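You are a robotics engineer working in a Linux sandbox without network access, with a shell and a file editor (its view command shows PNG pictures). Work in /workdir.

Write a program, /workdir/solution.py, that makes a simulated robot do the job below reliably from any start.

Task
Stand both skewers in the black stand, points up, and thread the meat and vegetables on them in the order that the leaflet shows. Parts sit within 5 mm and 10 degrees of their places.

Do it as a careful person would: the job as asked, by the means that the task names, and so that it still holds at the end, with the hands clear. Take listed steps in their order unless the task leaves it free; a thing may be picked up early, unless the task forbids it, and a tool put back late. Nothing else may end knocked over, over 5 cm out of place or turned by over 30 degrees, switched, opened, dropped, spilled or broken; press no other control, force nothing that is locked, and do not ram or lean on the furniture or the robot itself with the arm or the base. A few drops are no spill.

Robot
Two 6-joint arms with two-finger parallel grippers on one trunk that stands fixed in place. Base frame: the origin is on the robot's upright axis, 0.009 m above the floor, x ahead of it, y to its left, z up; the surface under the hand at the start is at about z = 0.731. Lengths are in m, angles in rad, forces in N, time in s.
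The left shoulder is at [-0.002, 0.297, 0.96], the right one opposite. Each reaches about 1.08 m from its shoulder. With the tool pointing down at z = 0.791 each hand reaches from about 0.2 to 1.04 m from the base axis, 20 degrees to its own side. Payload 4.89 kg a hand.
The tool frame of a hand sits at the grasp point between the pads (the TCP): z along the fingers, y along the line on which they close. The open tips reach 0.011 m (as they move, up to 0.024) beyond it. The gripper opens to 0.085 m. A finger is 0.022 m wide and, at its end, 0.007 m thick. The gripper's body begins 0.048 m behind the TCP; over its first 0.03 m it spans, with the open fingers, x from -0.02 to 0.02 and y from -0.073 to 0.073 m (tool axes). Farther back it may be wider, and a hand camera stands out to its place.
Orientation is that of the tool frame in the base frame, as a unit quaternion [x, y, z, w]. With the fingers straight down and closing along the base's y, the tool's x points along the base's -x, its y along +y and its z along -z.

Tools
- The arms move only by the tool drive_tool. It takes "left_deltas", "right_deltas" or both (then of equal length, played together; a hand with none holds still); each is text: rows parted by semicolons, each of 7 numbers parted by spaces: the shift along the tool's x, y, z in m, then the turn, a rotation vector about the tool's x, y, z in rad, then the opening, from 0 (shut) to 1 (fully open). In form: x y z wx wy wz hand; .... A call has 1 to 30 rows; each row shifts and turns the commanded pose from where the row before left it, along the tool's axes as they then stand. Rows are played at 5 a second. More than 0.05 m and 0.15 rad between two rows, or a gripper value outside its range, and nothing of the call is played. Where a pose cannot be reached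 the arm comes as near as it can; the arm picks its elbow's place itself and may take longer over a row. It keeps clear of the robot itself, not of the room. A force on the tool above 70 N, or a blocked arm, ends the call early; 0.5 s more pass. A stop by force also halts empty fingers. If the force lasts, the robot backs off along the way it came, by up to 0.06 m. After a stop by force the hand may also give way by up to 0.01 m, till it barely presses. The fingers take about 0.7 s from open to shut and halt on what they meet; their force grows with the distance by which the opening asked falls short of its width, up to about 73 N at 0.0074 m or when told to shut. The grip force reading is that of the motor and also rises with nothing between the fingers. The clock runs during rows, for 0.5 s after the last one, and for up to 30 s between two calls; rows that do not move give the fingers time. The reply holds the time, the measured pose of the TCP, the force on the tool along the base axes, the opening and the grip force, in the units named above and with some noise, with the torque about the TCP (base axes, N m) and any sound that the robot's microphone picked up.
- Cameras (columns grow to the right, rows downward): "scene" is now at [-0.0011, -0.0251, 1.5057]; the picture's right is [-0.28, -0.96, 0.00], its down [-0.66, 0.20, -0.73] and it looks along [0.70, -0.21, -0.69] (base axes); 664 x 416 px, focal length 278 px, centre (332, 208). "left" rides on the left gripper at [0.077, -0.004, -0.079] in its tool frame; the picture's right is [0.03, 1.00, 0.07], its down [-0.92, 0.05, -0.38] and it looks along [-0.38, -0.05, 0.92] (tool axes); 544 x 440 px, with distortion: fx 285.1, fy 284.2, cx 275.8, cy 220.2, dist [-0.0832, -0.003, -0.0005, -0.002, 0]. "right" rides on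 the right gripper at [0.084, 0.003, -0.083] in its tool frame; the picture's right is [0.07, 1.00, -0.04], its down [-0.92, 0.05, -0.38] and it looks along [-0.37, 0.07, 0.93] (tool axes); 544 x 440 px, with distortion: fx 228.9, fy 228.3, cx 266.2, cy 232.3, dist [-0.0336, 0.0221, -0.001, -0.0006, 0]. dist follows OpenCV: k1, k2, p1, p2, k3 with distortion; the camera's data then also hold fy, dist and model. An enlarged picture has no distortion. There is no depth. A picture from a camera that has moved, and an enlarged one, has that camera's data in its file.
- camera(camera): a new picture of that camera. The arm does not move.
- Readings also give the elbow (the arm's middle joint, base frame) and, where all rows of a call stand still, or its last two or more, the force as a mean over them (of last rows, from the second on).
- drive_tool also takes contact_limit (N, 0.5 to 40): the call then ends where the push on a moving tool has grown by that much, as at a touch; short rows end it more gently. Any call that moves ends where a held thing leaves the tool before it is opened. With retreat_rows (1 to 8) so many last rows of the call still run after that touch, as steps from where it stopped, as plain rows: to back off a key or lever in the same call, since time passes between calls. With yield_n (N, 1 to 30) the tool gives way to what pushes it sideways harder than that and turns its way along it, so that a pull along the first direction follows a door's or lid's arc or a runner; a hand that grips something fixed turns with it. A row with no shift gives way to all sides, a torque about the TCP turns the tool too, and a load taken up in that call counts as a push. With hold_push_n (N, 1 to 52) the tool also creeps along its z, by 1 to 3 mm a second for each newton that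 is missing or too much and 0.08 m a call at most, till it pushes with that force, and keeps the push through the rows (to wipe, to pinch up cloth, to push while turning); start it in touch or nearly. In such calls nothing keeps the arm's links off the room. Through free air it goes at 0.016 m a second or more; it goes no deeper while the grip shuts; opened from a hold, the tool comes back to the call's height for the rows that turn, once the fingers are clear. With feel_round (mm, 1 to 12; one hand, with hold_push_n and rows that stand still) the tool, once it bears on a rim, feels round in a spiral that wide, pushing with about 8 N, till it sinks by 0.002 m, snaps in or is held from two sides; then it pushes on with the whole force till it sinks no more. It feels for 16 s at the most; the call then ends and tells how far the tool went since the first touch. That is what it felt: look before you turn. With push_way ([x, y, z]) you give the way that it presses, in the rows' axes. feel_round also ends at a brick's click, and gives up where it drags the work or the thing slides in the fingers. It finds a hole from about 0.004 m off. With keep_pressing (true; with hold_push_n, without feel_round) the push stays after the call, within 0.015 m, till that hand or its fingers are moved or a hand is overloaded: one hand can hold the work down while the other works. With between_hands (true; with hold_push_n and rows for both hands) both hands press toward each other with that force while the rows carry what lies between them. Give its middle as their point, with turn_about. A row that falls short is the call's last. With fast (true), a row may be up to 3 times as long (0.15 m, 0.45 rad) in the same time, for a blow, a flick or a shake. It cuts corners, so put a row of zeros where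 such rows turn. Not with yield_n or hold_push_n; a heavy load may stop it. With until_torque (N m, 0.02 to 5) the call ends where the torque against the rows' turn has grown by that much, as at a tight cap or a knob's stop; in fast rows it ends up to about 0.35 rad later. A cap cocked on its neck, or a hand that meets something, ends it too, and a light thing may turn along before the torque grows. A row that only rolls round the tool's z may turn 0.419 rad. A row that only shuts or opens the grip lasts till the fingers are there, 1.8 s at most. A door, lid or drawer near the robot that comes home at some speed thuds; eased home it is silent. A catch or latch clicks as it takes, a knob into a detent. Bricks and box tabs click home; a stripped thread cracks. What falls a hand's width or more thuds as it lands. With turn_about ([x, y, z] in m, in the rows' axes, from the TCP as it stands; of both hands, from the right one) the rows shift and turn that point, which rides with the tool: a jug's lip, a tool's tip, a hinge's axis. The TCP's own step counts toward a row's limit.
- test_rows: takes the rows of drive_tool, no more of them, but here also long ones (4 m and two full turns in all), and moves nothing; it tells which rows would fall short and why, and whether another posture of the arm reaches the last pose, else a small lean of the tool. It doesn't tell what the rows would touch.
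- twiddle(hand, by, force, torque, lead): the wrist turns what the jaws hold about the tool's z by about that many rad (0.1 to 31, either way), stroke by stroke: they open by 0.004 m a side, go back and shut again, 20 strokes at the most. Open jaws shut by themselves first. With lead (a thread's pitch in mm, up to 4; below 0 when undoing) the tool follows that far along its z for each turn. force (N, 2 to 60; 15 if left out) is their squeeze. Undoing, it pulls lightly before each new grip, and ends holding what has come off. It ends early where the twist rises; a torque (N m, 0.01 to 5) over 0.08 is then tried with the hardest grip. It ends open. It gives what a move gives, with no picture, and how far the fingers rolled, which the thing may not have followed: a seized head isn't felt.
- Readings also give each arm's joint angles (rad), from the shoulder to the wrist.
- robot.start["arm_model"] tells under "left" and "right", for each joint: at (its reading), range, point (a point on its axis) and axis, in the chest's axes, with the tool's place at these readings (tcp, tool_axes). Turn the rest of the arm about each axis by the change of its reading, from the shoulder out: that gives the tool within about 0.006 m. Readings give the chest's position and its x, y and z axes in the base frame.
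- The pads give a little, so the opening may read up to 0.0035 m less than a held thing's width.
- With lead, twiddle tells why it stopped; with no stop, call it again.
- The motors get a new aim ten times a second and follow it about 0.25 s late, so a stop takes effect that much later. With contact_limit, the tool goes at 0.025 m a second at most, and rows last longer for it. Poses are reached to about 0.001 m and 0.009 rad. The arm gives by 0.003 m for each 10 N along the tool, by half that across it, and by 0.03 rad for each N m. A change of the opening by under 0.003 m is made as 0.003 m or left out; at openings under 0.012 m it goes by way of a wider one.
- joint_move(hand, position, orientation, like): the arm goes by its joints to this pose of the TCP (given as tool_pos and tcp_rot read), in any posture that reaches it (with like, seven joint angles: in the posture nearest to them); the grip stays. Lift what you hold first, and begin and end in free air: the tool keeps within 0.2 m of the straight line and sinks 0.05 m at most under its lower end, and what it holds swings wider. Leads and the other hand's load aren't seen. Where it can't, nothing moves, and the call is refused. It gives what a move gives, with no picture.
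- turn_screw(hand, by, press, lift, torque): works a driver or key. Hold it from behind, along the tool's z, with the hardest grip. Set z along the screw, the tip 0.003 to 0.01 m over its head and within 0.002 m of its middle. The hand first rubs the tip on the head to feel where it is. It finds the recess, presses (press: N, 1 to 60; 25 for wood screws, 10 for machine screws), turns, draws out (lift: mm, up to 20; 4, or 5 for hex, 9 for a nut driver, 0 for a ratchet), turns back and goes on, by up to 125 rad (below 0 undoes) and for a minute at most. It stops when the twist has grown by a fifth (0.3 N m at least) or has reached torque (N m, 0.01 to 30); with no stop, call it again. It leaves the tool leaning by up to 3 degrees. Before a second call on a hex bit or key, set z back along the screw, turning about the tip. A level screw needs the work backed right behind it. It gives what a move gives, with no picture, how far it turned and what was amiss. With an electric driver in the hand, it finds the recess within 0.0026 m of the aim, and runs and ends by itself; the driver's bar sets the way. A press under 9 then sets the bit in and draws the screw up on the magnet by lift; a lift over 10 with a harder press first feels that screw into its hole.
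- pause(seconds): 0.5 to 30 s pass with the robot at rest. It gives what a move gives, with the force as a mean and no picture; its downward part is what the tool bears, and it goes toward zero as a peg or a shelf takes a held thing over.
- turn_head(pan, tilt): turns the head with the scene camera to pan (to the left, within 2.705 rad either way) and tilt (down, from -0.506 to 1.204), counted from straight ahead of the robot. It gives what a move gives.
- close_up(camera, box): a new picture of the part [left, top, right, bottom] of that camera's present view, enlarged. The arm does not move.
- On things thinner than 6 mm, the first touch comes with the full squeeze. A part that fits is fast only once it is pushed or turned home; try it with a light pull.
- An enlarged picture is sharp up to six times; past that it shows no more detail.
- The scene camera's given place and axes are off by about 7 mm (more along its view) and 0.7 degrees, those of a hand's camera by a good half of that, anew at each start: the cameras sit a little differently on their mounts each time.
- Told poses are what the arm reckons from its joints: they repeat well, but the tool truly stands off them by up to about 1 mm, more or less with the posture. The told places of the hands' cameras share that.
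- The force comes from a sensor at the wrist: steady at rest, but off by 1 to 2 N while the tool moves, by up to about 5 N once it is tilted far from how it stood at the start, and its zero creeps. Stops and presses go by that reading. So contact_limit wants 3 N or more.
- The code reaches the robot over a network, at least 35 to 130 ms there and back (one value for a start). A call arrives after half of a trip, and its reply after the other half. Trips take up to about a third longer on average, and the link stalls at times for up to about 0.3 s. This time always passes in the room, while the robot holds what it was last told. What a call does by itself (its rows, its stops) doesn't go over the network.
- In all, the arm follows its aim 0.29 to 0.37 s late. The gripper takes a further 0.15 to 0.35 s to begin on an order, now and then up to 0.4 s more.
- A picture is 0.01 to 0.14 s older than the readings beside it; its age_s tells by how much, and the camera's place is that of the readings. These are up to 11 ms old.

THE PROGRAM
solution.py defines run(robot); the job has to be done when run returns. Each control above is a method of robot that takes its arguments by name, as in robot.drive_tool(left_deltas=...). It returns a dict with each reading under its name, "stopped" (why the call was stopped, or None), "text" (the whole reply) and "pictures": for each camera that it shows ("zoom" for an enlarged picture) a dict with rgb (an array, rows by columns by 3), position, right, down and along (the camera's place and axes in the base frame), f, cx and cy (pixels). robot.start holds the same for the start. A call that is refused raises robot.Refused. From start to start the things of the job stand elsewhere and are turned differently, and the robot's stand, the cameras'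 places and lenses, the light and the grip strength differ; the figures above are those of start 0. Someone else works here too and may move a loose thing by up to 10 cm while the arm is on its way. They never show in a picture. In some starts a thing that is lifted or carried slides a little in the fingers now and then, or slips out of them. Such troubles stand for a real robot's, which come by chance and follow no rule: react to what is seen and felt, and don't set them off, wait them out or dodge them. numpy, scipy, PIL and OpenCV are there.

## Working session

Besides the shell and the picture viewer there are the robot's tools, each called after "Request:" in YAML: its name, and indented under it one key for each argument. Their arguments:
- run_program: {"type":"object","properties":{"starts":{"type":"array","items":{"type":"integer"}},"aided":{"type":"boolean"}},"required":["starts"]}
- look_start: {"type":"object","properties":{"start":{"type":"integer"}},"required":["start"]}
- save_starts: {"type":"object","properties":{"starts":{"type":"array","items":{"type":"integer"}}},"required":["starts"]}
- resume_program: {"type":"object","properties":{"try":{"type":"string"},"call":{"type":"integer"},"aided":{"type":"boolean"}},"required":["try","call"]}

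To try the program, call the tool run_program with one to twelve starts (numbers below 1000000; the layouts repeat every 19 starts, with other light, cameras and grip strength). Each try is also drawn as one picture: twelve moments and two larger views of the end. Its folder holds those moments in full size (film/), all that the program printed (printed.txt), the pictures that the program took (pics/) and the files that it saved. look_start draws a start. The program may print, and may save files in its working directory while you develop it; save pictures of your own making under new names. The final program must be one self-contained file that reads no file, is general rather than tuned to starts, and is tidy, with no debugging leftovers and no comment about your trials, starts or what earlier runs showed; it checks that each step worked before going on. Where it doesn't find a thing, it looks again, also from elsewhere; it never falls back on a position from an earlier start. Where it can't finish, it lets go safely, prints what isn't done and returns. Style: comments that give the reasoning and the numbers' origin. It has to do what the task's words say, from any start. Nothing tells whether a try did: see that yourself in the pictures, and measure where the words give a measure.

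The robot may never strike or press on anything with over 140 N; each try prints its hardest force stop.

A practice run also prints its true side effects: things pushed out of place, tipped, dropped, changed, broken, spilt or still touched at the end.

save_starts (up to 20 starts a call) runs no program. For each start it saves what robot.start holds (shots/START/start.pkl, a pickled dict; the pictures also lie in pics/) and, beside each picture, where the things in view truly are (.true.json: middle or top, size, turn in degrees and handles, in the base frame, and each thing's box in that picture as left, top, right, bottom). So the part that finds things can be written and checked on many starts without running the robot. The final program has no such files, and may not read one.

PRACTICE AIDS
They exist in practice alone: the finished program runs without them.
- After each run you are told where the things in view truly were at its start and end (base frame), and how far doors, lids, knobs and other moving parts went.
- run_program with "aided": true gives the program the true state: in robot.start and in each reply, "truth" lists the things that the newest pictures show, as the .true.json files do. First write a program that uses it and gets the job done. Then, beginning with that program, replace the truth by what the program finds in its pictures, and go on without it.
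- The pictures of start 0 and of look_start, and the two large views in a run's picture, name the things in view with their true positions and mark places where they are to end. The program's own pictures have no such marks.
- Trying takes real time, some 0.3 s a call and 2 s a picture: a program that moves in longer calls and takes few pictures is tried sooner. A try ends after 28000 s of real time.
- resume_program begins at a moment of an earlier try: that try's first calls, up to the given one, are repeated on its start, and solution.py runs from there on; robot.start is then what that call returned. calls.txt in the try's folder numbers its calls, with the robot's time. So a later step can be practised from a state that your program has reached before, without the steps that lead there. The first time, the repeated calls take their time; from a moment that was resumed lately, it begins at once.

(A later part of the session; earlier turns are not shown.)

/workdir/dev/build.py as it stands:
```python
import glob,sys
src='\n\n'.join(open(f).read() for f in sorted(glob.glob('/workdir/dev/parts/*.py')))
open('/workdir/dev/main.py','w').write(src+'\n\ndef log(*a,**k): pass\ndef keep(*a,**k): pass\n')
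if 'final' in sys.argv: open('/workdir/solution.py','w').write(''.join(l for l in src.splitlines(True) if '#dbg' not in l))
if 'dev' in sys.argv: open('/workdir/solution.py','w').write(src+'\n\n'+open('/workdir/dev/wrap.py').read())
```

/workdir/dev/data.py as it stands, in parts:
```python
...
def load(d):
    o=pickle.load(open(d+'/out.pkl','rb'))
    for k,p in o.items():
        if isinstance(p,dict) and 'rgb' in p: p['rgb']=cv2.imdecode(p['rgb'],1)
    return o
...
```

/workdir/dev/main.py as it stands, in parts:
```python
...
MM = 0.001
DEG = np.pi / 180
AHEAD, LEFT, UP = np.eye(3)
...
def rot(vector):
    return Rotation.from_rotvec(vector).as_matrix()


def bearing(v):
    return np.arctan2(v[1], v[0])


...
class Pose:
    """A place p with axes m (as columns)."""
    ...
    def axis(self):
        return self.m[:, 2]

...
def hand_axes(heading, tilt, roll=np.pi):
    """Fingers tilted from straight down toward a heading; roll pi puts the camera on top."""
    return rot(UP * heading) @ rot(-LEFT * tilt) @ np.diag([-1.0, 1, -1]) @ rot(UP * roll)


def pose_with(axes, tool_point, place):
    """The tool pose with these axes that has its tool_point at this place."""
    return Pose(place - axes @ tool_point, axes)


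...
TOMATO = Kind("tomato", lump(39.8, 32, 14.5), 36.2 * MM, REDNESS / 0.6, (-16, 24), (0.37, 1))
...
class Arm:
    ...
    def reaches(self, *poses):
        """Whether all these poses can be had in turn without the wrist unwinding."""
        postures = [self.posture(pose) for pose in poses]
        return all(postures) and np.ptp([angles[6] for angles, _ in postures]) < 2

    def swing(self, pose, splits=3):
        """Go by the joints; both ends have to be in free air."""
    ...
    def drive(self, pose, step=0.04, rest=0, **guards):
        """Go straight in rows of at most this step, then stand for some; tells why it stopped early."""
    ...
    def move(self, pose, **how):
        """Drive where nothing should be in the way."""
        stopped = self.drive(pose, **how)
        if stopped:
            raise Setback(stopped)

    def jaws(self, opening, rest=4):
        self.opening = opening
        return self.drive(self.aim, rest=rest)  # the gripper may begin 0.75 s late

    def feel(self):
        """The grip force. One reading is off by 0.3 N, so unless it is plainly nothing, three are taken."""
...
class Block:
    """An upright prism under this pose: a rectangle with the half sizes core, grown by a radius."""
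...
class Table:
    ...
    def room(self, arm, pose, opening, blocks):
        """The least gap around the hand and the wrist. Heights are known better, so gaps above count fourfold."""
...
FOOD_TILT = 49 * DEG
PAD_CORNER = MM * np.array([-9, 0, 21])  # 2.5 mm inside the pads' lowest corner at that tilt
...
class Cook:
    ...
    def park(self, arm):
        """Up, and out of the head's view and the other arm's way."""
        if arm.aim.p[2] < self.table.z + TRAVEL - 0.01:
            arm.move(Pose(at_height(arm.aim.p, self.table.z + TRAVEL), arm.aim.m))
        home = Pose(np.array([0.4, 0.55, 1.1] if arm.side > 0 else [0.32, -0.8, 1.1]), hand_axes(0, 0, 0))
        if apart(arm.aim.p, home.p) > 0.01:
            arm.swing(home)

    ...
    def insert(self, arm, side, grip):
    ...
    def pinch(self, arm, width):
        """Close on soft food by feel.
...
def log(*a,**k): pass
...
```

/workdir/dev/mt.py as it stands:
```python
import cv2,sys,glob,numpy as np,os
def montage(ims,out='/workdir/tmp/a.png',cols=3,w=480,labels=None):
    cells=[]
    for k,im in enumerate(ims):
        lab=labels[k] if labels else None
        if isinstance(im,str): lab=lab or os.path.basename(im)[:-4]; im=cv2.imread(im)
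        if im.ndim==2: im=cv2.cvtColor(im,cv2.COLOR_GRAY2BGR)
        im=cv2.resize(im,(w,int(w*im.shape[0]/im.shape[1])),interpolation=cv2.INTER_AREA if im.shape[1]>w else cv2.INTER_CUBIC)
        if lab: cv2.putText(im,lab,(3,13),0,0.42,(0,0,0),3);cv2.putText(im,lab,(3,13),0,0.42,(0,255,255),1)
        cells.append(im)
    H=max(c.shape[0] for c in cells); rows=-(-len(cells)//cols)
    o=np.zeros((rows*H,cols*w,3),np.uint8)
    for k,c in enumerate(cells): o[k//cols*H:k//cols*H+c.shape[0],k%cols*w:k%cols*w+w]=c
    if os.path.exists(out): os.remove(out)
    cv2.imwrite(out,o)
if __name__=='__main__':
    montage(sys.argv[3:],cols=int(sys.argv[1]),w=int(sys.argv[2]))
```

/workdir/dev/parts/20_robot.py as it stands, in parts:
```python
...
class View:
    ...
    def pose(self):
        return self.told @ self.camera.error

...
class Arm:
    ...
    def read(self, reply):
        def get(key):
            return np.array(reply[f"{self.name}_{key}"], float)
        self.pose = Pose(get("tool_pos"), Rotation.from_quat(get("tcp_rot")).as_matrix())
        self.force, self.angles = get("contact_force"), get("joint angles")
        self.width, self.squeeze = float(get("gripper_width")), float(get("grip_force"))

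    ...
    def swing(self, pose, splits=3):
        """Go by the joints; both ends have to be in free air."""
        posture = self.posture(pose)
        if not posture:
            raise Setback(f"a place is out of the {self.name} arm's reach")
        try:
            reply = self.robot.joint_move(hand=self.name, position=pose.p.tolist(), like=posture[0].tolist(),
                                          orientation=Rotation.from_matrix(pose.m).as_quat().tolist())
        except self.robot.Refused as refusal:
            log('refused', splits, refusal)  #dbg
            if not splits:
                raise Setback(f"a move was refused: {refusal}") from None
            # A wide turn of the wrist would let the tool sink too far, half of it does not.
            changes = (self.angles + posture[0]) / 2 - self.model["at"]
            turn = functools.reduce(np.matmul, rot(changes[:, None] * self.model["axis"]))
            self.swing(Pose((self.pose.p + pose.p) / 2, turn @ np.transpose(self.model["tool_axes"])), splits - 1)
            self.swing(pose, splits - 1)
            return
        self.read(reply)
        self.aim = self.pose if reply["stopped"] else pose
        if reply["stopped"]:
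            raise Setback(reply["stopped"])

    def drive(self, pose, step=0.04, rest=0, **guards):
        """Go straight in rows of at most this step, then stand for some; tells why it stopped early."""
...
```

```bash
cd /workdir/dev && cat > tr3.py <<'E'
import pickle,glob,sys,numpy as np
from scipy.spatial.transform import Rotation as Ro
for d in sorted(glob.glob('../runs/'+sys.argv[1])):
    try: T=pickle.load(open(d+'/trace.pkl','rb')); L=open(d+'/log.txt').read().split('\n')
    except Exception: continue
    print(d[-12:],end=': ')
    for i,l in enumerate(L):
        w=l.split()
        if len(w)<3: continue
        if w[1]=='inspect': cur=w[2]
        if w[1]=='last': arm=w[3]
        if w[1]=='plane' and w[2]!='scene': arm=w[2]; cur='steel'
        if w[1] in('pinched','shut'): t0=float(w[0]); F=w[4]
        if w[1] in('in','held'):
            out=[]; c0=None
            for r in T:
                if t0-.05<=r['t']<=float(w[0])+.05 and arm+'_tool_pos' in r:
                    p=np.array(r[arm+'_tool_pos']); m=Ro.from_quat(r[arm+'_tcp_rot']).as_matrix()
                    c=sorted([t for t in r.get('truth') or [] if cur in t['name']],key=lambda t:np.linalg.norm(t['centre']-p))
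                    if not c: continue
                    c=(c[0]['centre']-p)@m*1000
                    if c0 is None: c0=c
                    else: out.append(np.linalg.norm(c-c0))
            print(cur[:3],F,'/'.join('%.0f'%o for o in out) if out and max(out)>1.6 else '-',end='; ')
    print()
E
python tr3.py '02[38]*'
```

```text
023_start102: 
023_start106: ste 24.8 -; ste 24.3 -; oni 1.8 0/1/1/2/1/2; aub 2.2 1/1/2/1/1/1; lam 1.7 -; kof 2.4 0/0/3/3/3/3; aub 1.8 -; kof 1.9 -; 
028_start200: ste 52 -; ste 51.4 -; oni 1.27 -; aub 1.43 -; lam 1.03 -; kof 2.4 -; pep 1.8 -; aub 1.4 -; lam 1.3 -; kof 1.5 -; tom 1.1 -; tom 0.733 -; 
028_start201: ste 23.8 1/0/2/1; oni 1.27 -; lam 1.1 -; 
028_start202: ste 79.2 -; ste 79.1 -; oni 1.87 -; aub 1.47 -; lam 1.6 -; kof 1.77 -; pep 1.53 -; aub 0.967 -; lam 2.43 -; kof 2.73 -; tom 1.3 -; tom 1 -; 
028_start203: ste 63.9 -; ste 64.3 -; oni 1.67 -; aub 1.4 -; lam 2.23 -; kof 2.2 -; pep 1.8 -; aub 2.57 -; lam 2.4 -; kof 3.13 -; tom 0.833 40/314/369/369/410/361; tom 1.33 8/11/21/411/362/304; 
028_start204: ste 24.1 -; ste 23.5 -; oni 1.2 -; aub 1.33 -; lam 1.43 -; kof 1.7 -; pep 1.27 -; aub 1.17 -; lam 1.53 -; kof 1.3 -; tom 0.933 -; tom 1.23 -; 
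028_start205: ste 74.6 -; ste 74.3 -; oni 1.93 -; aub 2.27 -; lam 2.5 -; kof 1.97 -; pep 1.43 -; aub 2.27 -; lam 2.23 -; kof 1.8 -; tom 1.8 -; tom 2.37 -; 
```

```bash
cd /workdir/dev && cat > tr4.py <<'E'
import pickle,glob,sys,numpy as np
for d in sorted(glob.glob('../runs/'+sys.argv[1])):
    try: T=pickle.load(open(d+'/trace.pkl','rb'))
    except Exception: continue
    known=[]; first=None; H=None
    for r in T:
        if 'left_tool_pos' in r: H=np.array([r['left_tool_pos'],r['right_tool_pos']])
        for t in r.get('truth') or []:
            c=np.array(t['centre'])
            if not any(n==t['name'] and np.linalg.norm(c-p)<.004 for n,p in known):
                known.append((t['name'],c)); dist=np.linalg.norm(H-c,axis=1).min()
                if r['t']>10 and dist>.06 and sum(n==t['name'] for n,p in known)>(1 if t['name'][:3] in('ske','red','gre','veg','mea') else 2): print(d[-12:],r['t'],r['call'],t['name'],c,'%.2f'%dist)
E
python tr4.py '02[2-8]*' | head -30; grep -l -i "someone\|moved by\|disturb" ../runs/0*/printed.txt ../runs/0*/calls.txt | head
```

```text
028_start203 1098.6 drive_tool small tomato [ 0.552 -0.386  0.557] 0.58
028_start203 1098.6 close_up small tomato [ 0.537 -0.403  0.421] 0.71
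028_start203 1098.6 close_up small tomato [ 0.522 -0.419  0.251] 0.88
028_start203 1100.4 joint_move small tomato [-0.23  -1.215  0.015] 1.86
028_start203 1101.9 drive_tool small tomato [-0.323 -1.293  0.012] 1.93
```

```bash
cd /workdir && cat > solution.py <<'E'
import sys,pickle; sys.path.insert(0,'/workdir/dev')
from main import *
def run(robot):
    c=Cook(robot)
    for a in c.arms: c.park(a)
    T=robot.camera(camera='scene')['truth']
    for t in T:
        K=next((k for k in (TOMATO,) if k.name in t['name']),None)
        if not K or t['tilt']>3: continue
        X=np.array(t['centre']); a=c.arms[int(X[1]>-0.1)]
        others=[np.array(u['centre']) for u in T if u is not t and u['size'][0]<.06]
        blocks=[Block(Pose(o+.02*UP),.024) for o in others]+[Block(Pose(np.array(u['centre'])+.02*UP,rot(UP*u['yaw']*DEG)),.002,np.array(u['size'][:2])/2) for u in T if 'stand' in u['name'] or 'rest' in u['name']]
        hds=np.arange(0,360,10)*DEG
        Ps=[pose_with(hand_axes(hd,FOOD_TILT),PAD_CORNER,X+UP*(0.005-K.height/2)) for hd in hds]
        Ps=[P for P in Ps if a.reaches(P,P+0.3*UP) and c.table.room(a,P,.055,blocks)>.002]
        if not Ps: continue
        P=max(Ps,key=lambda P:P.axis@(X-a.base))
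        def where(): return min((u for u in robot.camera(camera=a.name)['truth'] if K.name in u['name']),key=lambda u:np.linalg.norm(u['centre']-X))
        a.swing(P+0.3*UP); a.jaws(K.girth+.012); a.move(P+0.05*UP)
        for i in range(7):
          try:
            u=where(); Q=pose_with(rot(UP*(i-3)*8*DEG)@P.m,PAD_CORNER,u['centre']+UP*(0.005-K.height/2))
            a.move(Q+.004*UP); a.drive(Q,step=.004,contact_limit=4)
            c.pinch(a,K.girth); F=a.feel(); u=where(); B=a.aim; st=a.drive(B+.015*UP,step=.005,rest=25); v=where()
            print('%d:%.2f,%.1f>%.1f,%.0f,%d'%((u['yaw']-bearing(B.axis)/DEG)%180,a.opening/MM,F,a.feel(),15-(v['centre'][2]-u['centre'][2])/MM,v['yaw']-u['yaw']),end=' ')
            a.drive(B,step=.002,contact_limit=4); a.jaws(K.girth+.012)
          except Setback as e: print(e)
        print(); c.park(a)
E
```

```text
(no output)
```

Request:
run_program:
  starts: [203,106,207]
  aided: true

```text
start 203: the program ran to its end; ended at 908 s after 701 calls; force stops 0; side effects: none; picture: runs/029_start203/film.png
truly, at the start (base frame, m): skewer stand middle [0.878, -0.087, 0.754], turned -101.0 degrees; steel skewer middle [0.693, -0.093, 0.763], turned -169.0 degrees; steel skewer middle [0.752, -0.088, 0.763], turned -169.0 degrees; red onion round middle [0.694, -0.386, 0.744], turned 98.0 degrees; lamb cube middle [0.821, 0.078, 0.76], turned 74.0 degrees; green pepper chunk middle [0.838, -0.311, 0.756], turned 103.0 degrees; lamb cube middle [0.94, 0.351, 0.75], turned 170.0 degrees; small tomato middle [0.975, -0.281, 0.752], turned 83.0 degrees; aubergine round middle [0.905, -0.306, 0.759], turned -100.0 degrees; kofte ball middle [0.704, 0.136, 0.758], turned 168.0 degrees; aubergine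 round middle [0.873, -0.576, 0.749], turned 162.0 degrees; kofte ball middle [0.773, 0.372, 0.748], turned -130.0 degrees; small tomato middle [0.688, -0.279, 0.752], turned 161.0 degrees; vegetable board middle [0.88, -0.376, 0.741], turned -75.0 degrees; skewer rest middle [0.72, -0.066, 0.751], turned -85.0 degrees; meat board middle [0.787, 0.178, 0.741], turned -107.0 degrees
truly, at the end (base frame, m): skewer stand middle [0.878, -0.087, 0.754], turned -101.0 degrees; steel skewer middle [0.693, -0.093, 0.763], turned -169.0 degrees; steel skewer middle [0.752, -0.088, 0.763], turned -169.0 degrees; red onion round middle [0.694, -0.386, 0.744], turned 98.0 degrees; lamb cube middle [0.821, 0.078, 0.76], turned 74.0 degrees; green pepper chunk middle [0.838, -0.311, 0.756], turned 103.0 degrees; lamb cube middle [0.94, 0.351, 0.75], turned 170.0 degrees; small tomato middle [0.975, -0.281, 0.752], turned 83.0 degrees; aubergine round middle [0.905, -0.306, 0.759], turned -100.0 degrees; kofte ball middle [0.704, 0.136, 0.758], turned 168.0 degrees; aubergine round middle [0.873, -0.576, 0.749], turned 162.0 degrees; kofte ball middle [0.773, 0.372, 0.748], turned -130.0 degrees; small tomato middle [0.688, -0.279, 0.752], turned 161.0 degrees
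the fingers closed on nothing
the fingers closed on nothing
the fingers closed on nothing
the fingers closed on nothing
the fingers closed on nothing
the fingers closed on nothing
the fingers closed on nothing

start 106: the program ran to its end; ended at 1791 s after 1417 calls; force stops 0; side effects: none; picture: runs/029_start106/film.png
truly, at the start (base frame, m): skewer stand middle [0.872, -0.002, 0.762], turned -75.0 degrees; steel skewer middle [0.66, -0.064, 0.771], turned -160.0 degrees; steel skewer middle [0.718, -0.049, 0.771], turned -160.0 degrees; red onion round middle [0.693, -0.223, 0.752], turned 72.0 degrees; lamb cube middle [0.946, 0.333, 0.758], turned 93.0 degrees; green pepper chunk middle [0.738, -0.27, 0.76], turned 77.0 degrees; lamb cube middle [0.674, 0.126, 0.758], turned -137.0 degrees; small tomato middle [0.984, -0.215, 0.76], turned 22.0 degrees; aubergine round middle [0.859, -0.362, 0.767], turned 17.0 degrees; kofte ball middle [0.707, 0.308, 0.761], turned 74.0 degrees; aubergine round middle [0.704, -0.502, 0.757], turned 53.0 degrees; kofte ball middle [0.775, 0.367, 0.761], turned -47.0 degrees; small tomato middle [0.679, -0.301, 0.76], turned 39.0 degrees; skewer rest middle [0.683, -0.033, 0.759], turned -75.0 degrees; vegetable board middle [0.865, -0.34, 0.749], turned -78.0 degrees; meat board middle [0.84, 0.272, 0.749], turned -64.0 degrees
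truly, at the end (base frame, m): skewer stand middle [0.872, -0.002, 0.762], turned -75.0 degrees; steel skewer middle [0.66, -0.064, 0.771], turned -160.0 degrees; steel skewer middle [0.718, -0.049, 0.771], turned -160.0 degrees; red onion round middle [0.693, -0.223, 0.752], turned 72.0 degrees; lamb cube middle [0.946, 0.333, 0.758], turned 93.0 degrees; green pepper chunk middle [0.738, -0.27, 0.76], turned 77.0 degrees; lamb cube middle [0.674, 0.126, 0.758], turned -137.0 degrees; small tomato middle [0.994, -0.223, 0.76], turned 18.0 degrees; aubergine round middle [0.859, -0.362, 0.767], turned 17.0 degrees; kofte ball middle [0.707, 0.308, 0.761], turned 74.0 degrees; aubergine round middle [0.704, -0.502, 0.757], turned 53.0 degrees; kofte ball middle [0.775, 0.367, 0.761], turned -47.0 degrees; small tomato middle [0.679, -0.301, 0.76], turned 39.0 degrees
the fingers closed on nothing
the fingers closed on nothing
the fingers closed on nothing
the fingers closed on nothing
the fingers closed on nothing
the fingers closed on nothing
the fingers closed on nothing

the fingers closed on nothing
the fingers closed on nothing
the fingers closed on nothing
the fingers closed on nothing
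the fingers closed on nothing
the fingers closed on nothing
the fingers closed on nothing

start 207: the program ran to its end; ended at 1043 s after 835 calls; force stops 0; side effects: none; picture: runs/029_start207/film.png
truly, at the start (base frame, m): skewer stand middle [0.888, -0.199, 0.752], turned 96.0 degrees; steel skewer middle [0.689, -0.135, 0.761], turned -172.0 degrees; steel skewer middle [0.74, -0.141, 0.761], turned -178.0 degrees; red onion round middle [0.91, -0.541, 0.752], turned -160.0 degrees; lamb cube middle [0.734, -0.427, 0.758], turned 47.0 degrees; green pepper chunk middle [0.954, 0.062, 0.754], turned -147.0 degrees; lamb cube middle [0.869, 0.11, 0.758], turned -105.0 degrees; small tomato middle [0.913, -0.397, 0.751], turned -156.0 degrees; aubergine round middle [0.777, -0.639, 0.757], turned -19.0 degrees; kofte ball middle [0.663, 0.044, 0.746], turned 164.0 degrees; aubergine round middle [0.66, -0.417, 0.747], turned 39.0 degrees; kofte ball middle [0.889, -0.023, 0.746], turned -3.0 degrees; small tomato middle [0.627, -0.297, 0.75], turned -131.0 degrees; skewer rest middle [0.711, -0.115, 0.749], turned -93.0 degrees; meat board middle [0.875, 0.109, 0.739], turned -78.0 degrees; vegetable board middle [0.826, -0.5, 0.739], turned -77.0 degrees
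truly, at the end (base frame, m): skewer stand middle [0.888, -0.199, 0.752], turned 96.0 degrees; steel skewer middle [0.689, -0.135, 0.761], turned -172.0 degrees; steel skewer middle [0.74, -0.141, 0.761], turned -178.0 degrees; red onion round middle [0.91, -0.541, 0.752], turned -160.0 degrees; lamb cube middle [0.734, -0.427, 0.758], turned 47.0 degrees; green pepper chunk middle [0.954, 0.062, 0.754], turned -147.0 degrees; lamb cube middle [0.869, 0.11, 0.758], turned -105.0 degrees; small tomato middle [0.913, -0.397, 0.751], turned -156.0 degrees; aubergine round middle [0.777, -0.639, 0.757], turned -19.0 degrees; kofte ball middle [0.663, 0.044, 0.746], turned 164.0 degrees; aubergine round middle [0.66, -0.417, 0.747], turned 39.0 degrees; kofte ball middle [0.889, -0.023, 0.746], turned -3.0 degrees; small tomato middle [0.627, -0.297, 0.75], turned -131.0 degrees
the fingers closed on nothing
the fingers closed on nothing
the fingers closed on nothing
the fingers closed on nothing
the fingers closed on nothing
the fingers closed on nothing
the fingers closed on nothing
```

```bash
cd /workdir && head -16 runs/029_start203/calls.txt | cut -c1-260; ls runs/029_start203/pics | head
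```

```text
1 1.6 s drive_tool
2 3.8 s joint_move
3 4.8 s drive_tool
4 6.7 s joint_move
5 6.7 s camera
6 12.4 s joint_move
7 14.5 s drive_tool
8 16.6 s drive_tool
9 16.7 s camera
10 17.8 s drive_tool
11 18.9 s drive_tool
12 20.3 s drive_tool
13 21.6 s drive_tool
14 22.9 s drive_tool
15 24.2 s drive_tool
16 25.4 s drive_tool
000_left.json
000_left.png
000_right.json
000_right.png
000_scene.json
000_scene.png
006_scene.json
006_scene.png
011_right.json
011_right.png
```

View /workdir/runs/029_start203/film.png

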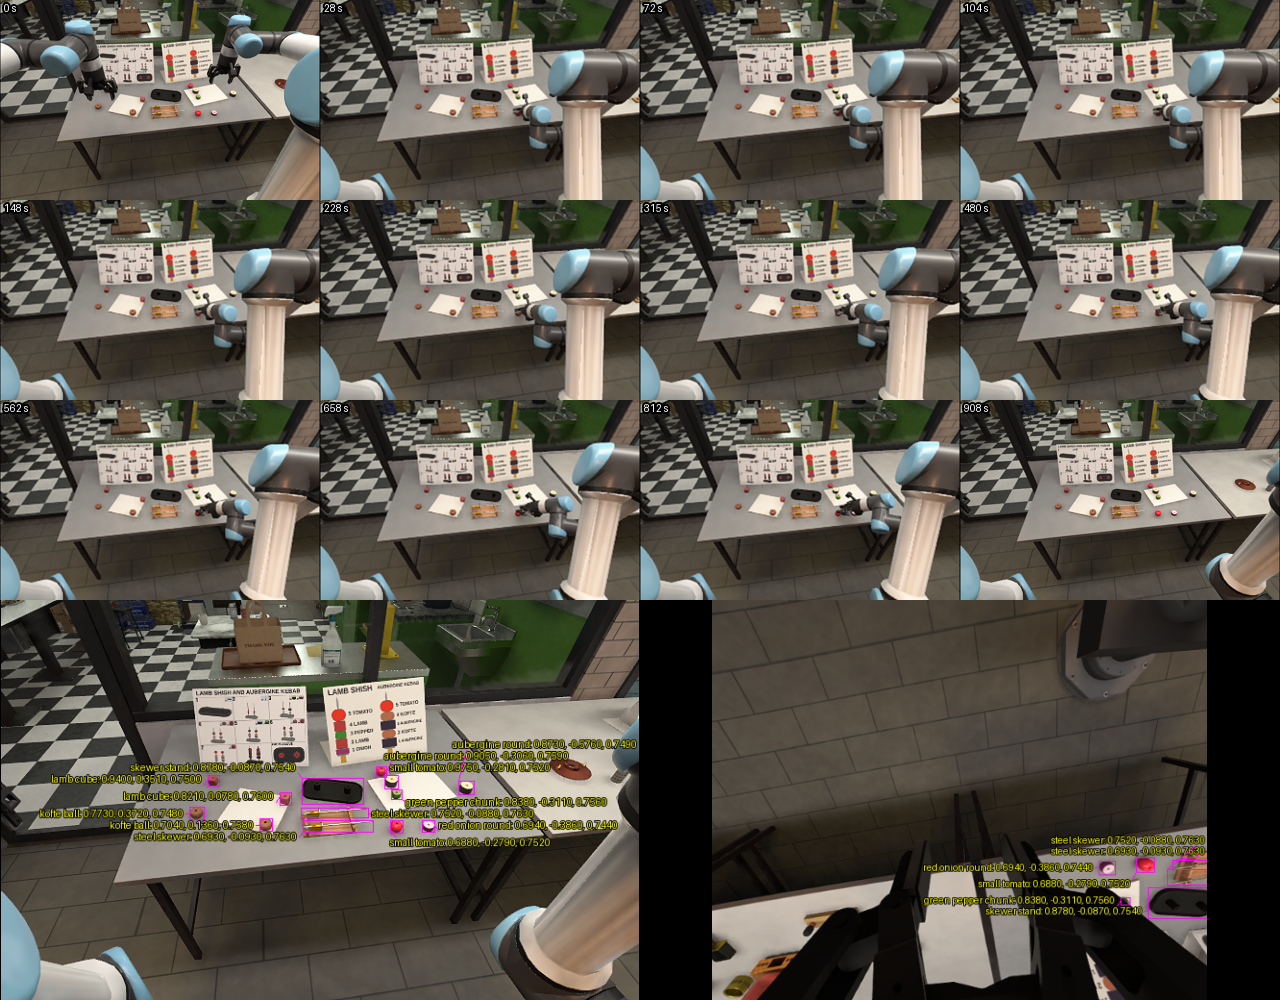

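```bash
cd /workdir && ls runs/029_start203/pics | grep right.png; grep -c pause runs/029_start203/calls.txt; python dev/mt.py 3 420 runs/029_start203/pics/*_right.png; cat runs/029_start203/pics/011_right.json | head -c 600
```

```text
000_right.png
011_right.png
134_right.png
244_right.png
347_right.png
449_right.png
556_right.png
655_right.png
40
{"position": [0.6695, -0.2795, 0.922], "right": [0.0926, -0.9955, -0.0167], "down": [-0.8901, -0.0752, -0.4496], "along": [0.4463, 0.0564, -0.8931], "f": 223.3, "cx": 275.1, "cy": 211.3, "fy": 222.7, "dist": [-0.03, 0.0137, -0.0001, 0.0004, 0], "model": "radial", "age_s": 0.02}
```

View /workdir/tmp/a.png

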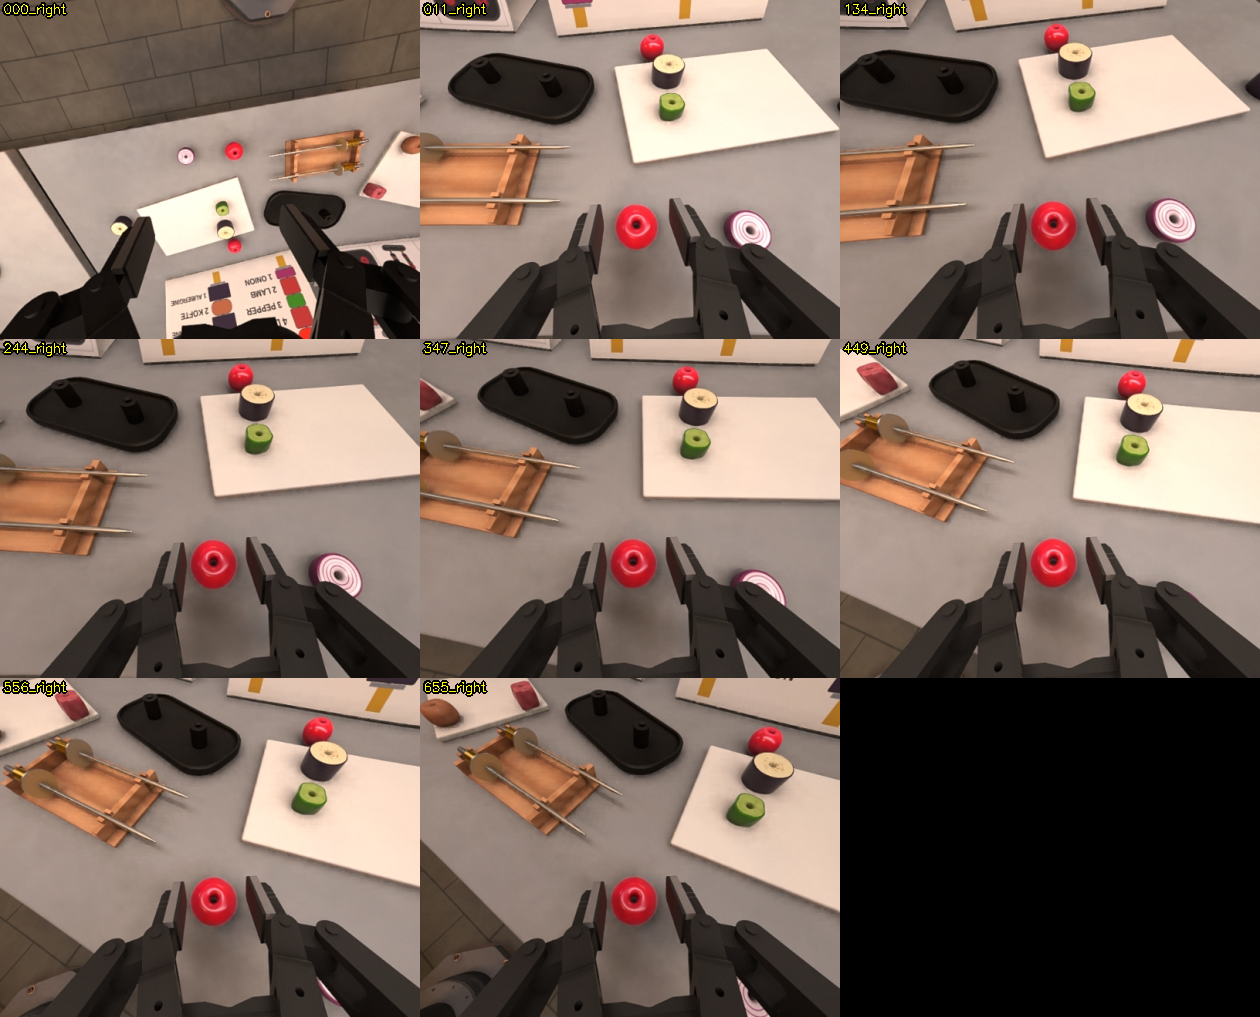

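```bash
cd /workdir && for f in runs/029_start203/pics/*_right.json; do head -c 50 $f; echo; done; ls runs/029_start203/pics | head -20; grep -n "def drive" -A8 dev/main.py | head -12
```

```text
{"position": [0.565, -0.3375, 1.1099], "right": [0
{"position": [0.6695, -0.2795, 0.922], "right": [0
{"position": [0.6701, -0.2795, 0.9071], "right": [
{"position": [0.6702, -0.2814, 0.9072], "right": [
{"position": [0.6702, -0.284, 0.9067], "right": [0
{"position": [0.6714, -0.2878, 0.9065], "right": [
{"position": [0.6719, -0.2894, 0.9071], "right": [
{"position": [0.6731, -0.2917, 0.907], "right": [0
000_left.json
000_left.png
000_right.json
000_right.png
000_scene.json
000_scene.png
006_scene.json
006_scene.png
011_right.json
011_right.png
134_right.json
134_right.png
244_right.json
244_right.png
347_right.json
347_right.png
449_right.json
449_right.png
556_right.json
556_right.png
326:    def drive(self, pose, step=0.04, rest=0, **guards):
327-        """Go straight in rows of at most this step, then stand for some; tells why it stopped early."""
328-        shift = pose.p - self.aim.p
329-        turn = Rotation.from_matrix(self.aim.m.T @ pose.m).as_rotvec()
330-        count = int(np.ceil(max(np.linalg.norm(shift) / step, np.linalg.norm(turn) / 0.12, 1)))
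331-        grip = np.clip(self.opening / self.FULLY_OPEN, 0, 1)
332-        rows = [[*(shift / count @ self.aim.m @ rot(turn * i / count)), *(turn / count), grip] for i in range(count)]
333-        rows += [[0] * 6 + [grip]] * rest
334-        for first in range(0, len(rows), 30):
```

```bash
cd /workdir && cp solution.py tmp/lift_test.py && cat > solution.py <<'E'
import sys,pickle; sys.path.insert(0,'/workdir/dev')
from main import *
def run(robot):
    p=np.array(robot.start['right_tool_pos']); m=Rotation.from_quat(robot.start['right_tcp_rot']).as_matrix(); print(p)
    shift=-.046*UP; turn=m.T@UP*-24*DEG; count=4
    rows = [[*(shift / count @ m @ rot(turn * i / count)), *(turn / count), .57] for i in range(count)]
    text = ";".join(" ".join(f"{v:.6f}" for v in row) for row in rows); print(text)
    r=robot.drive_tool(right_deltas=text); print(r['stopped'],[l[:200] for l in r['text'].split('\n') if not l.startswith(('left','chest','head'))])
E
```

```text
(no output)
```

Request:
resume_program:
  try: "029_start203"
  call: 8
  aided: true

```text
start 203: the program ran to its end; ended at 18 s after 1 calls; force stops 0; side effects: none; picture: runs/030_start203/film.png
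truly, at the start (base frame, m): skewer stand middle [0.878, -0.087, 0.754], turned -101.0 degrees; steel skewer middle [0.693, -0.093, 0.763], turned -169.0 degrees; steel skewer middle [0.752, -0.088, 0.763], turned -169.0 degrees; red onion round middle [0.694, -0.386, 0.744], turned 98.0 degrees; lamb cube middle [0.821, 0.078, 0.76], turned 74.0 degrees; green pepper chunk middle [0.838, -0.311, 0.756], turned 103.0 degrees; lamb cube middle [0.94, 0.351, 0.75], turned 170.0 degrees; small tomato middle [0.975, -0.281, 0.752], turned 83.0 degrees; aubergine round middle [0.905, -0.306, 0.759], turned -100.0 degrees; kofte ball middle [0.704, 0.136, 0.758], turned 168.0 degrees; aubergine round middle [0.873, -0.576, 0.749], turned 162.0 degrees; kofte ball middle [0.773, 0.372, 0.748], turned -130.0 degrees; small tomato middle [0.688, -0.279, 0.752], turned 161.0 degrees; vegetable board middle [0.88, -0.376, 0.741], turned -75.0 degrees; skewer rest middle [0.72, -0.066, 0.751], turned -85.0 degrees; meat board middle [0.787, 0.178, 0.741], turned -107.0 degrees
truly, at the end (base frame, m): skewer stand middle [0.878, -0.087, 0.754], turned -101.0 degrees; steel skewer middle [0.693, -0.093, 0.763], turned -169.0 degrees; steel skewer middle [0.752, -0.088, 0.763], turned -169.0 degrees; red onion round middle [0.694, -0.386, 0.744], turned 98.0 degrees; lamb cube middle [0.821, 0.078, 0.76], turned 74.0 degrees; green pepper chunk middle [0.838, -0.311, 0.756], turned 103.0 degrees; lamb cube middle [0.94, 0.351, 0.75], turned 170.0 degrees; small tomato middle [0.975, -0.281, 0.752], turned 83.0 degrees; aubergine round middle [0.905, -0.306, 0.759], turned -100.0 degrees; kofte ball middle [0.704, 0.136, 0.758], turned 168.0 degrees; aubergine round middle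 [0.873, -0.576, 0.749], turned 162.0 degrees; kofte ball middle [0.773, 0.372, 0.748], turned -130.0 degrees; small tomato middle [0.688, -0.279, 0.752], turned 161.0 degrees; skewer rest middle [0.72, -0.066, 0.751], turned -85.0 degrees; vegetable board middle [0.88, -0.376, 0.741], turned -75.0 degrees
[ 0.6777 -0.2806  0.8114]
-0.008673 -0.000020 0.007551 -0.078979 -0.000185 0.068764 0.570000;-0.008673 -0.000020 0.007551 -0.078979 -0.000185 0.068764 0.570000;-0.008673 -0.000020 0.007551 -0.078979 -0.000185 0.068764 0.570000;-0.008673 -0.000020 0.007551 -0.078979 -0.000185 0.068764 0.570000
None ['time_s: 17.7', 'right_tool_pos: [0.6771, -0.2832, 0.7997]', 'right_tcp_rot: [0.909, 0.042, 0.414, -0.013]', 'right_contact_force: [1.2, 0.3, -2.7]', 'right_torque: [-0.02, -0.13, 0.0]', 'right_gripper_width: 0.0485', 'right_grip_force: 0.1', 'right_joint angles: [-0.028, 0.757, 0.0, 2.194, 3.803, 1.491, 3.058]', 'right_elbow: [0.3522, -0.4212, 1.269]', 'right hand out of reach, approached as far as the arm can: row 2 (row 2: joint 6 at its end (1 is at the shoulder); short by 0.012 m and 0.122 rad)', "right joints allow a turn about the tool's z of: [0.0, -6.109]"]
```

```bash
cd /workdir && python - <<'E'
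p='dev/parts/20_robot.py'; s=open(p).read()
s=s.replace('''            if reply["stopped"]:
                self.aim = self.pose  # after a stop, rows count from where the tool stands
                return reply["stopped"]
''','''            if reply["stopped"] or "out of reach" in reply["text"]:
                self.aim = self.pose  # after a stop, rows count from where the tool stands
                return reply["stopped"] or f"a place is out of the {self.name} arm's reach"
''')
open(p,'w').write(s)
s=open('tmp/lift_test.py').read()
s=s.replace("rot(UP*(i-3)*8*DEG)@P.m","rot(UP*sg*i*8*DEG)@P.m").replace("        a.swing(P+0.3*UP)","        sg=1 if a.reaches(P,Pose(P.p,rot(UP*.7)@P.m)) else -1 if a.reaches(P,Pose(P.p,rot(-UP*.7)@P.m)) else 0\n        a.swing(P+0.3*UP)")
open('solution.py','w').write(s); open('tmp/lift_test.py','w').write(s)
E
python dev/build.py
```

```text
(no output)
```

Request:
run_program:
  starts: [203,207]
  aided: true

```text
start 203: the program ran to its end; ended at 590 s after 453 calls; force stops 0; side effects: none; picture: runs/031_start203/film.png
truly, at the start (base frame, m): skewer stand middle [0.878, -0.087, 0.754], turned -101.0 degrees; steel skewer middle [0.693, -0.093, 0.763], turned -169.0 degrees; steel skewer middle [0.752, -0.088, 0.763], turned -169.0 degrees; red onion round middle [0.694, -0.386, 0.744], turned 98.0 degrees; lamb cube middle [0.821, 0.078, 0.76], turned 74.0 degrees; green pepper chunk middle [0.838, -0.311, 0.756], turned 103.0 degrees; lamb cube middle [0.94, 0.351, 0.75], turned 170.0 degrees; small tomato middle [0.975, -0.281, 0.752], turned 83.0 degrees; aubergine round middle [0.905, -0.306, 0.759], turned -100.0 degrees; kofte ball middle [0.704, 0.136, 0.758], turned 168.0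 degrees; aubergine round middle [0.873, -0.576, 0.749], turned 162.0 degrees; kofte ball middle [0.773, 0.372, 0.748], turned -130.0 degrees; small tomato middle [0.688, -0.279, 0.752], turned 161.0 degrees; vegetable board middle [0.88, -0.376, 0.741], turned -75.0 degrees; skewer rest middle [0.72, -0.066, 0.751], turned -85.0 degrees; meat board middle [0.787, 0.178, 0.741], turned -107.0 degrees
truly, at the end (base frame, m): skewer stand middle [0.878, -0.087, 0.754], turned -101.0 degrees; steel skewer middle [0.693, -0.093, 0.763], turned -169.0 degrees; steel skewer middle [0.752, -0.088, 0.763], turned -169.0 degrees; red onion round middle [0.694, -0.386, 0.744], turned 98.0 degrees; lamb cube middle [0.821, 0.078, 0.76], turned 74.0 degrees; green pepper chunk middle [0.838, -0.311, 0.756], turned 103.0 degrees; lamb cube middle [0.94, 0.351, 0.75], turned 170.0 degrees; small tomato middle [0.975, -0.281, 0.752], turned 83.0 degrees; aubergine round middle [0.905, -0.306, 0.759], turned -100.0 degrees; kofte ball middle [0.704, 0.136, 0.758], turned 168.0 degrees; aubergine round middle [0.873, -0.576, 0.749], turned 162.0 degrees; kofte ball middle [0.773, 0.372, 0.748], turned -130.0 degrees; small tomato middle [0.684, -0.279, 0.752], turned 159.0 degrees
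151:35.97,1.0>0.6,1,0 142:35.58,0.7>1.0,15,-2 132:35.43,1.2>0.8,-0,0 124:35.70,1.1>0.7,13,-4 113:35.52,1.2>0.8,-0,0 105:35.40,0.9>1.2,-0,0 98:35.79,0.7>0.7,15,3

start 207: the program ran to its end; ended at 489 s after 375 calls; force stops 0; side effects: none; picture: runs/031_start207/film.png
truly, at the start (base frame, m): skewer stand middle [0.888, -0.199, 0.752], turned 96.0 degrees; steel skewer middle [0.689, -0.135, 0.761], turned -172.0 degrees; steel skewer middle [0.74, -0.141, 0.761], turned -178.0 degrees; red onion round middle [0.91, -0.541, 0.752], turned -160.0 degrees; lamb cube middle [0.734, -0.427, 0.758], turned 47.0 degrees; green pepper chunk middle [0.954, 0.062, 0.754], turned -147.0 degrees; lamb cube middle [0.869, 0.11, 0.758], turned -105.0 degrees; small tomato middle [0.913, -0.397, 0.751], turned -156.0 degrees; aubergine round middle [0.777, -0.639, 0.757], turned -19.0 degrees; kofte ball middle [0.663, 0.044, 0.746], turned 164.0 degrees; aubergine round middle [0.66, -0.417, 0.747], turned 39.0 degrees; kofte ball middle [0.889, -0.023, 0.746], turned -3.0 degrees; small tomato middle [0.627, -0.297, 0.75], turned -131.0 degrees; skewer rest middle [0.711, -0.115, 0.749], turned -93.0 degrees; meat board middle [0.875, 0.109, 0.739], turned -78.0 degrees; vegetable board middle [0.826, -0.5, 0.739], turned -77.0 degrees
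truly, at the end (base frame, m): skewer stand middle [0.888, -0.199, 0.752], turned 96.0 degrees; steel skewer middle [0.689, -0.135, 0.761], turned -172.0 degrees; steel skewer middle [0.74, -0.141, 0.761], turned -178.0 degrees; red onion round middle [0.91, -0.541, 0.752], turned -160.0 degrees; lamb cube middle [0.734, -0.427, 0.758], turned 47.0 degrees; green pepper chunk middle [0.954, 0.062, 0.754], turned -147.0 degrees; lamb cube middle [0.869, 0.11, 0.758], turned -105.0 degrees; small tomato middle [0.913, -0.397, 0.751], turned -156.0 degrees; aubergine round middle [0.777, -0.639, 0.757], turned -19.0 degrees; kofte ball middle [0.663, 0.044, 0.746], turned 164.0 degrees; aubergine round middle [0.66, -0.417, 0.747], turned 39.0 degrees; kofte ball middle [0.889, -0.023, 0.746], turned -3.0 degrees; small tomato middle [0.624, -0.295, 0.75], turned -128.0 degrees
39:35.97,1.8>1.6,-0,0 31:36.24,2.0>2.0,-0,0 23:35.97,1.8>2.2,-0,0 15:36.06,1.9>1.8,-0,0 7:36.21,2.0>1.8,-0,0 0:36.12,1.1>0.9,-1,0 173:36.03,1.9>1.8,-0,0
```

```bash
cd /workdir && python - <<'E'
s=open('tmp/lift_test.py').read()
a=s.index("        for i in range(7):")
s=s[:a]+'''        def place(): return pose_with(P.m,PAD_CORNER,where()['centre']+UP*(0.005-K.height/2))
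        def lift(tag):
            F=a.feel(); w=a.width; u=where(); B=a.aim; st=a.drive(B+.015*UP,step=.005,rest=25); v=where()
            print(tag,'w%.1f,%.1f>%.1f,%.0f%s'%(w/MM,F,a.feel(),15-(v['centre'][2]-u['centre'][2])/MM,'S' if st else ''),end='; ')
            a.drive(B,step=.002,contact_limit=4); a.jaws(K.girth+.012)
        for d in (.5,1,1.5,1.5,2,2,2.5,2.5):
            Q=place(); a.move(Q+.035*UP); a.jaws(K.girth-d*MM); st=a.drive(Q,step=.002,contact_limit=5)
            lift('%.1f:%.0f%s'%(d,(a.pose.p-Q.p)[2]/MM,'s' if st else ''))
        print()
        for f in (2,3):
            Q=place(); a.move(Q+.004*UP); a.drive(Q+.002*UP,step=.002,contact_limit=4)
            r=robot.twiddle(hand=a.name,by=-0.1,force=f,lead=-0.5); a.read(r); a.aim=a.pose; print(f,a.width,a.squeeze,(a.pose.p-Q.p).round(3),r['stopped'],[l[:200] for l in r['text'].split('\\n') if not l.startswith(('left_','right_','chest','head','time')) and 'allow' not in l])
            a.opening=a.width; lift('tw')
        print(); c.park(a)
'''
open('solution.py','w').write(s)
E
```

```text
(no output)
```

Request:
run_program:
  starts: [203,106]
  aided: true

```text
start 203: the program ran to its end; ended at 223 s after 123 calls; force stops 0; side effects: st tomato1 broken; picture: runs/032_start203/film.png
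truly, at the start (base frame, m): skewer stand middle [0.878, -0.087, 0.754], turned -101.0 degrees; steel skewer middle [0.693, -0.093, 0.763], turned -169.0 degrees; steel skewer middle [0.752, -0.088, 0.763], turned -169.0 degrees; red onion round middle [0.694, -0.386, 0.744], turned 98.0 degrees; lamb cube middle [0.821, 0.078, 0.76], turned 74.0 degrees; green pepper chunk middle [0.838, -0.311, 0.756], turned 103.0 degrees; lamb cube middle [0.94, 0.351, 0.75], turned 170.0 degrees; small tomato middle [0.975, -0.281, 0.752], turned 83.0 degrees; aubergine round middle [0.905, -0.306, 0.759], turned -100.0 degrees; kofte ball middle [0.704, 0.136, 0.758], turned 168.0 degrees; aubergine round middle [0.873, -0.576, 0.749], turned 162.0 degrees; kofte ball middle [0.773, 0.372, 0.748], turned -130.0 degrees; small tomato middle [0.688, -0.279, 0.752], turned 161.0 degrees; vegetable board middle [0.88, -0.376, 0.741], turned -75.0 degrees; skewer rest middle [0.72, -0.066, 0.751], turned -85.0 degrees; meat board middle [0.787, 0.178, 0.741], turned -107.0 degrees
truly, at the end (base frame, m): skewer stand middle [0.878, -0.087, 0.754], turned -101.0 degrees; steel skewer middle [0.693, -0.093, 0.763], turned -169.0 degrees; steel skewer middle [0.752, -0.088, 0.763], turned -169.0 degrees; red onion round middle [0.694, -0.386, 0.744], turned 98.0 degrees; lamb cube middle [0.821, 0.078, 0.76], turned 74.0 degrees; green pepper chunk middle [0.838, -0.311, 0.756], turned 103.0 degrees; lamb cube middle [0.94, 0.351, 0.75], turned 170.0 degrees; small tomato middle [0.975, -0.281, 0.752], turned 83.0 degrees; aubergine round middle [0.905, -0.306, 0.759], turned -100.0 degrees; kofte ball middle [0.704, 0.136, 0.758], turned 168.0 degrees; aubergine round middle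 [0.873, -0.576, 0.749], turned 162.0 degrees; kofte ball middle [0.773, 0.372, 0.748], turned -130.0 degrees; small tomato middle [0.69, -0.282, 0.752], turned 174.0 degrees
0.5:-1 w36.5,1.1>0.7,15; 1.0:19s w35.5,0.9>0.1,15; 1.5:21s w34.8,1.6>1.6,-0; 1.5:22s w34.8,1.1>1.2,1; 2.0:22s w34.0,0.8>0.0,15; 2.0:22s w34.5,1.1>0.1,15; 2.5:22s w34.0,0.4>0.1,15; 2.5:22s w34.5,1.3>0.0,15; 
2 0.0248 0.1 [-0.     0.     0.002] None ['fingers rolled: -0.105', 'strokes: 1']
tw w24.8,0.1>0.1,15; 3 0.0248 0.0 [-0.001 -0.001  0.002] None ['fingers rolled: -0.105', 'strokes: 1']
tw w24.8,0.0>0.1,15;

start 106: the program ran to its end; ended at 400 s after 207 calls; force stops 0; side effects: st tomato2 broken; st tomato1 broken; picture: runs/032_start106/film.png
truly, at the start (base frame, m): skewer stand middle [0.872, -0.002, 0.762], turned -75.0 degrees; steel skewer middle [0.66, -0.064, 0.771], turned -160.0 degrees; steel skewer middle [0.718, -0.049, 0.771], turned -160.0 degrees; red onion round middle [0.693, -0.223, 0.752], turned 72.0 degrees; lamb cube middle [0.946, 0.333, 0.758], turned 93.0 degrees; green pepper chunk middle [0.738, -0.27, 0.76], turned 77.0 degrees; lamb cube middle [0.674, 0.126, 0.758], turned -137.0 degrees; small tomato middle [0.984, -0.215, 0.76], turned 22.0 degrees; aubergine round middle [0.859, -0.362, 0.767], turned 17.0 degrees; kofte ball middle [0.707, 0.308, 0.761], turned 74.0 degrees; aubergine round middle [0.704, -0.502, 0.757], turned 53.0 degrees; kofte ball middle [0.775, 0.367, 0.761], turned -47.0 degrees; small tomato middle [0.679, -0.301, 0.76], turned 39.0 degrees; skewer rest middle [0.683, -0.033, 0.759], turned -75.0 degrees; vegetable board middle [0.865, -0.34, 0.749], turned -78.0 degrees; meat board middle [0.84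, 0.272, 0.749], turned -64.0 degrees
truly, at the end (base frame, m): skewer stand middle [0.872, -0.002, 0.762], turned -75.0 degrees; steel skewer middle [0.66, -0.064, 0.771], turned -160.0 degrees; steel skewer middle [0.718, -0.049, 0.771], turned -160.0 degrees; red onion round middle [0.693, -0.223, 0.752], turned 72.0 degrees; lamb cube middle [0.946, 0.333, 0.758], turned 93.0 degrees; green pepper chunk middle [0.738, -0.27, 0.76], turned 77.0 degrees; lamb cube middle [0.674, 0.126, 0.758], turned -137.0 degrees; small tomato middle [0.986, -0.218, 0.76], turned 27.0 degrees; aubergine round middle [0.859, -0.362, 0.767], turned 17.0 degrees; kofte ball middle [0.707, 0.308, 0.761], turned 74.0 degrees; aubergine round middle [0.704, -0.502, 0.757], turned 53.0 degrees; kofte ball middle [0.775, 0.367, 0.761], turned -47.0 degrees; small tomato middle [0.681, -0.302, 0.76], turned 47.0 degrees
0.5:-1 w36.4,0.0>0.1,4; 1.0:22s w35.1,0.0>0.0,15; 1.5:23s w34.3,0.1>0.1,15; 1.5:22s w34.8,0.2>0.1,15; 2.0:21s w34.3,0.0>0.0,15; 2.0:22s w34.8,0.1>0.1,15; 2.5:23s w34.1,0.3>0.0,15; 2.5:22s w34.1,0.2>0.0,15; 
2 0.0255 0.0 [-0.    -0.     0.002] None ['fingers rolled: -0.105', 'strokes: 1']
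tw w25.5,0.0>0.1,15; 3 0.0252 0.0 [-0.    -0.001  0.003] None ['fingers rolled: -0.105', 'strokes: 1']
tw w25.2,0.0>0.0,15; 
0.5:21s w36.4,0.1>0.1,15; 1.0:22s w35.1,0.0>0.1,15; 1.5:23s w34.3,0.2>0.0,15; 1.5:22s w34.3,0.1>0.1,15; 2.0:22s w34.3,0.0>0.1,15; 2.0:23s w34.3,0.0>0.0,15; 2.5:23s w33.5,0.0>0.0,15; 2.5:23s w33.5,0.1>0.0,15; 
2 0.0255 0.2 [-0.001  0.     0.002] None ['fingers rolled: -0.105', 'strokes: 1']
tw w25.5,0.1>0.0,15; 3 0.0252 0.1 [-0.    -0.001  0.002] None ['fingers rolled: -0.105', 'strokes: 1']
tw w25.2,0.1>0.1,15;
```

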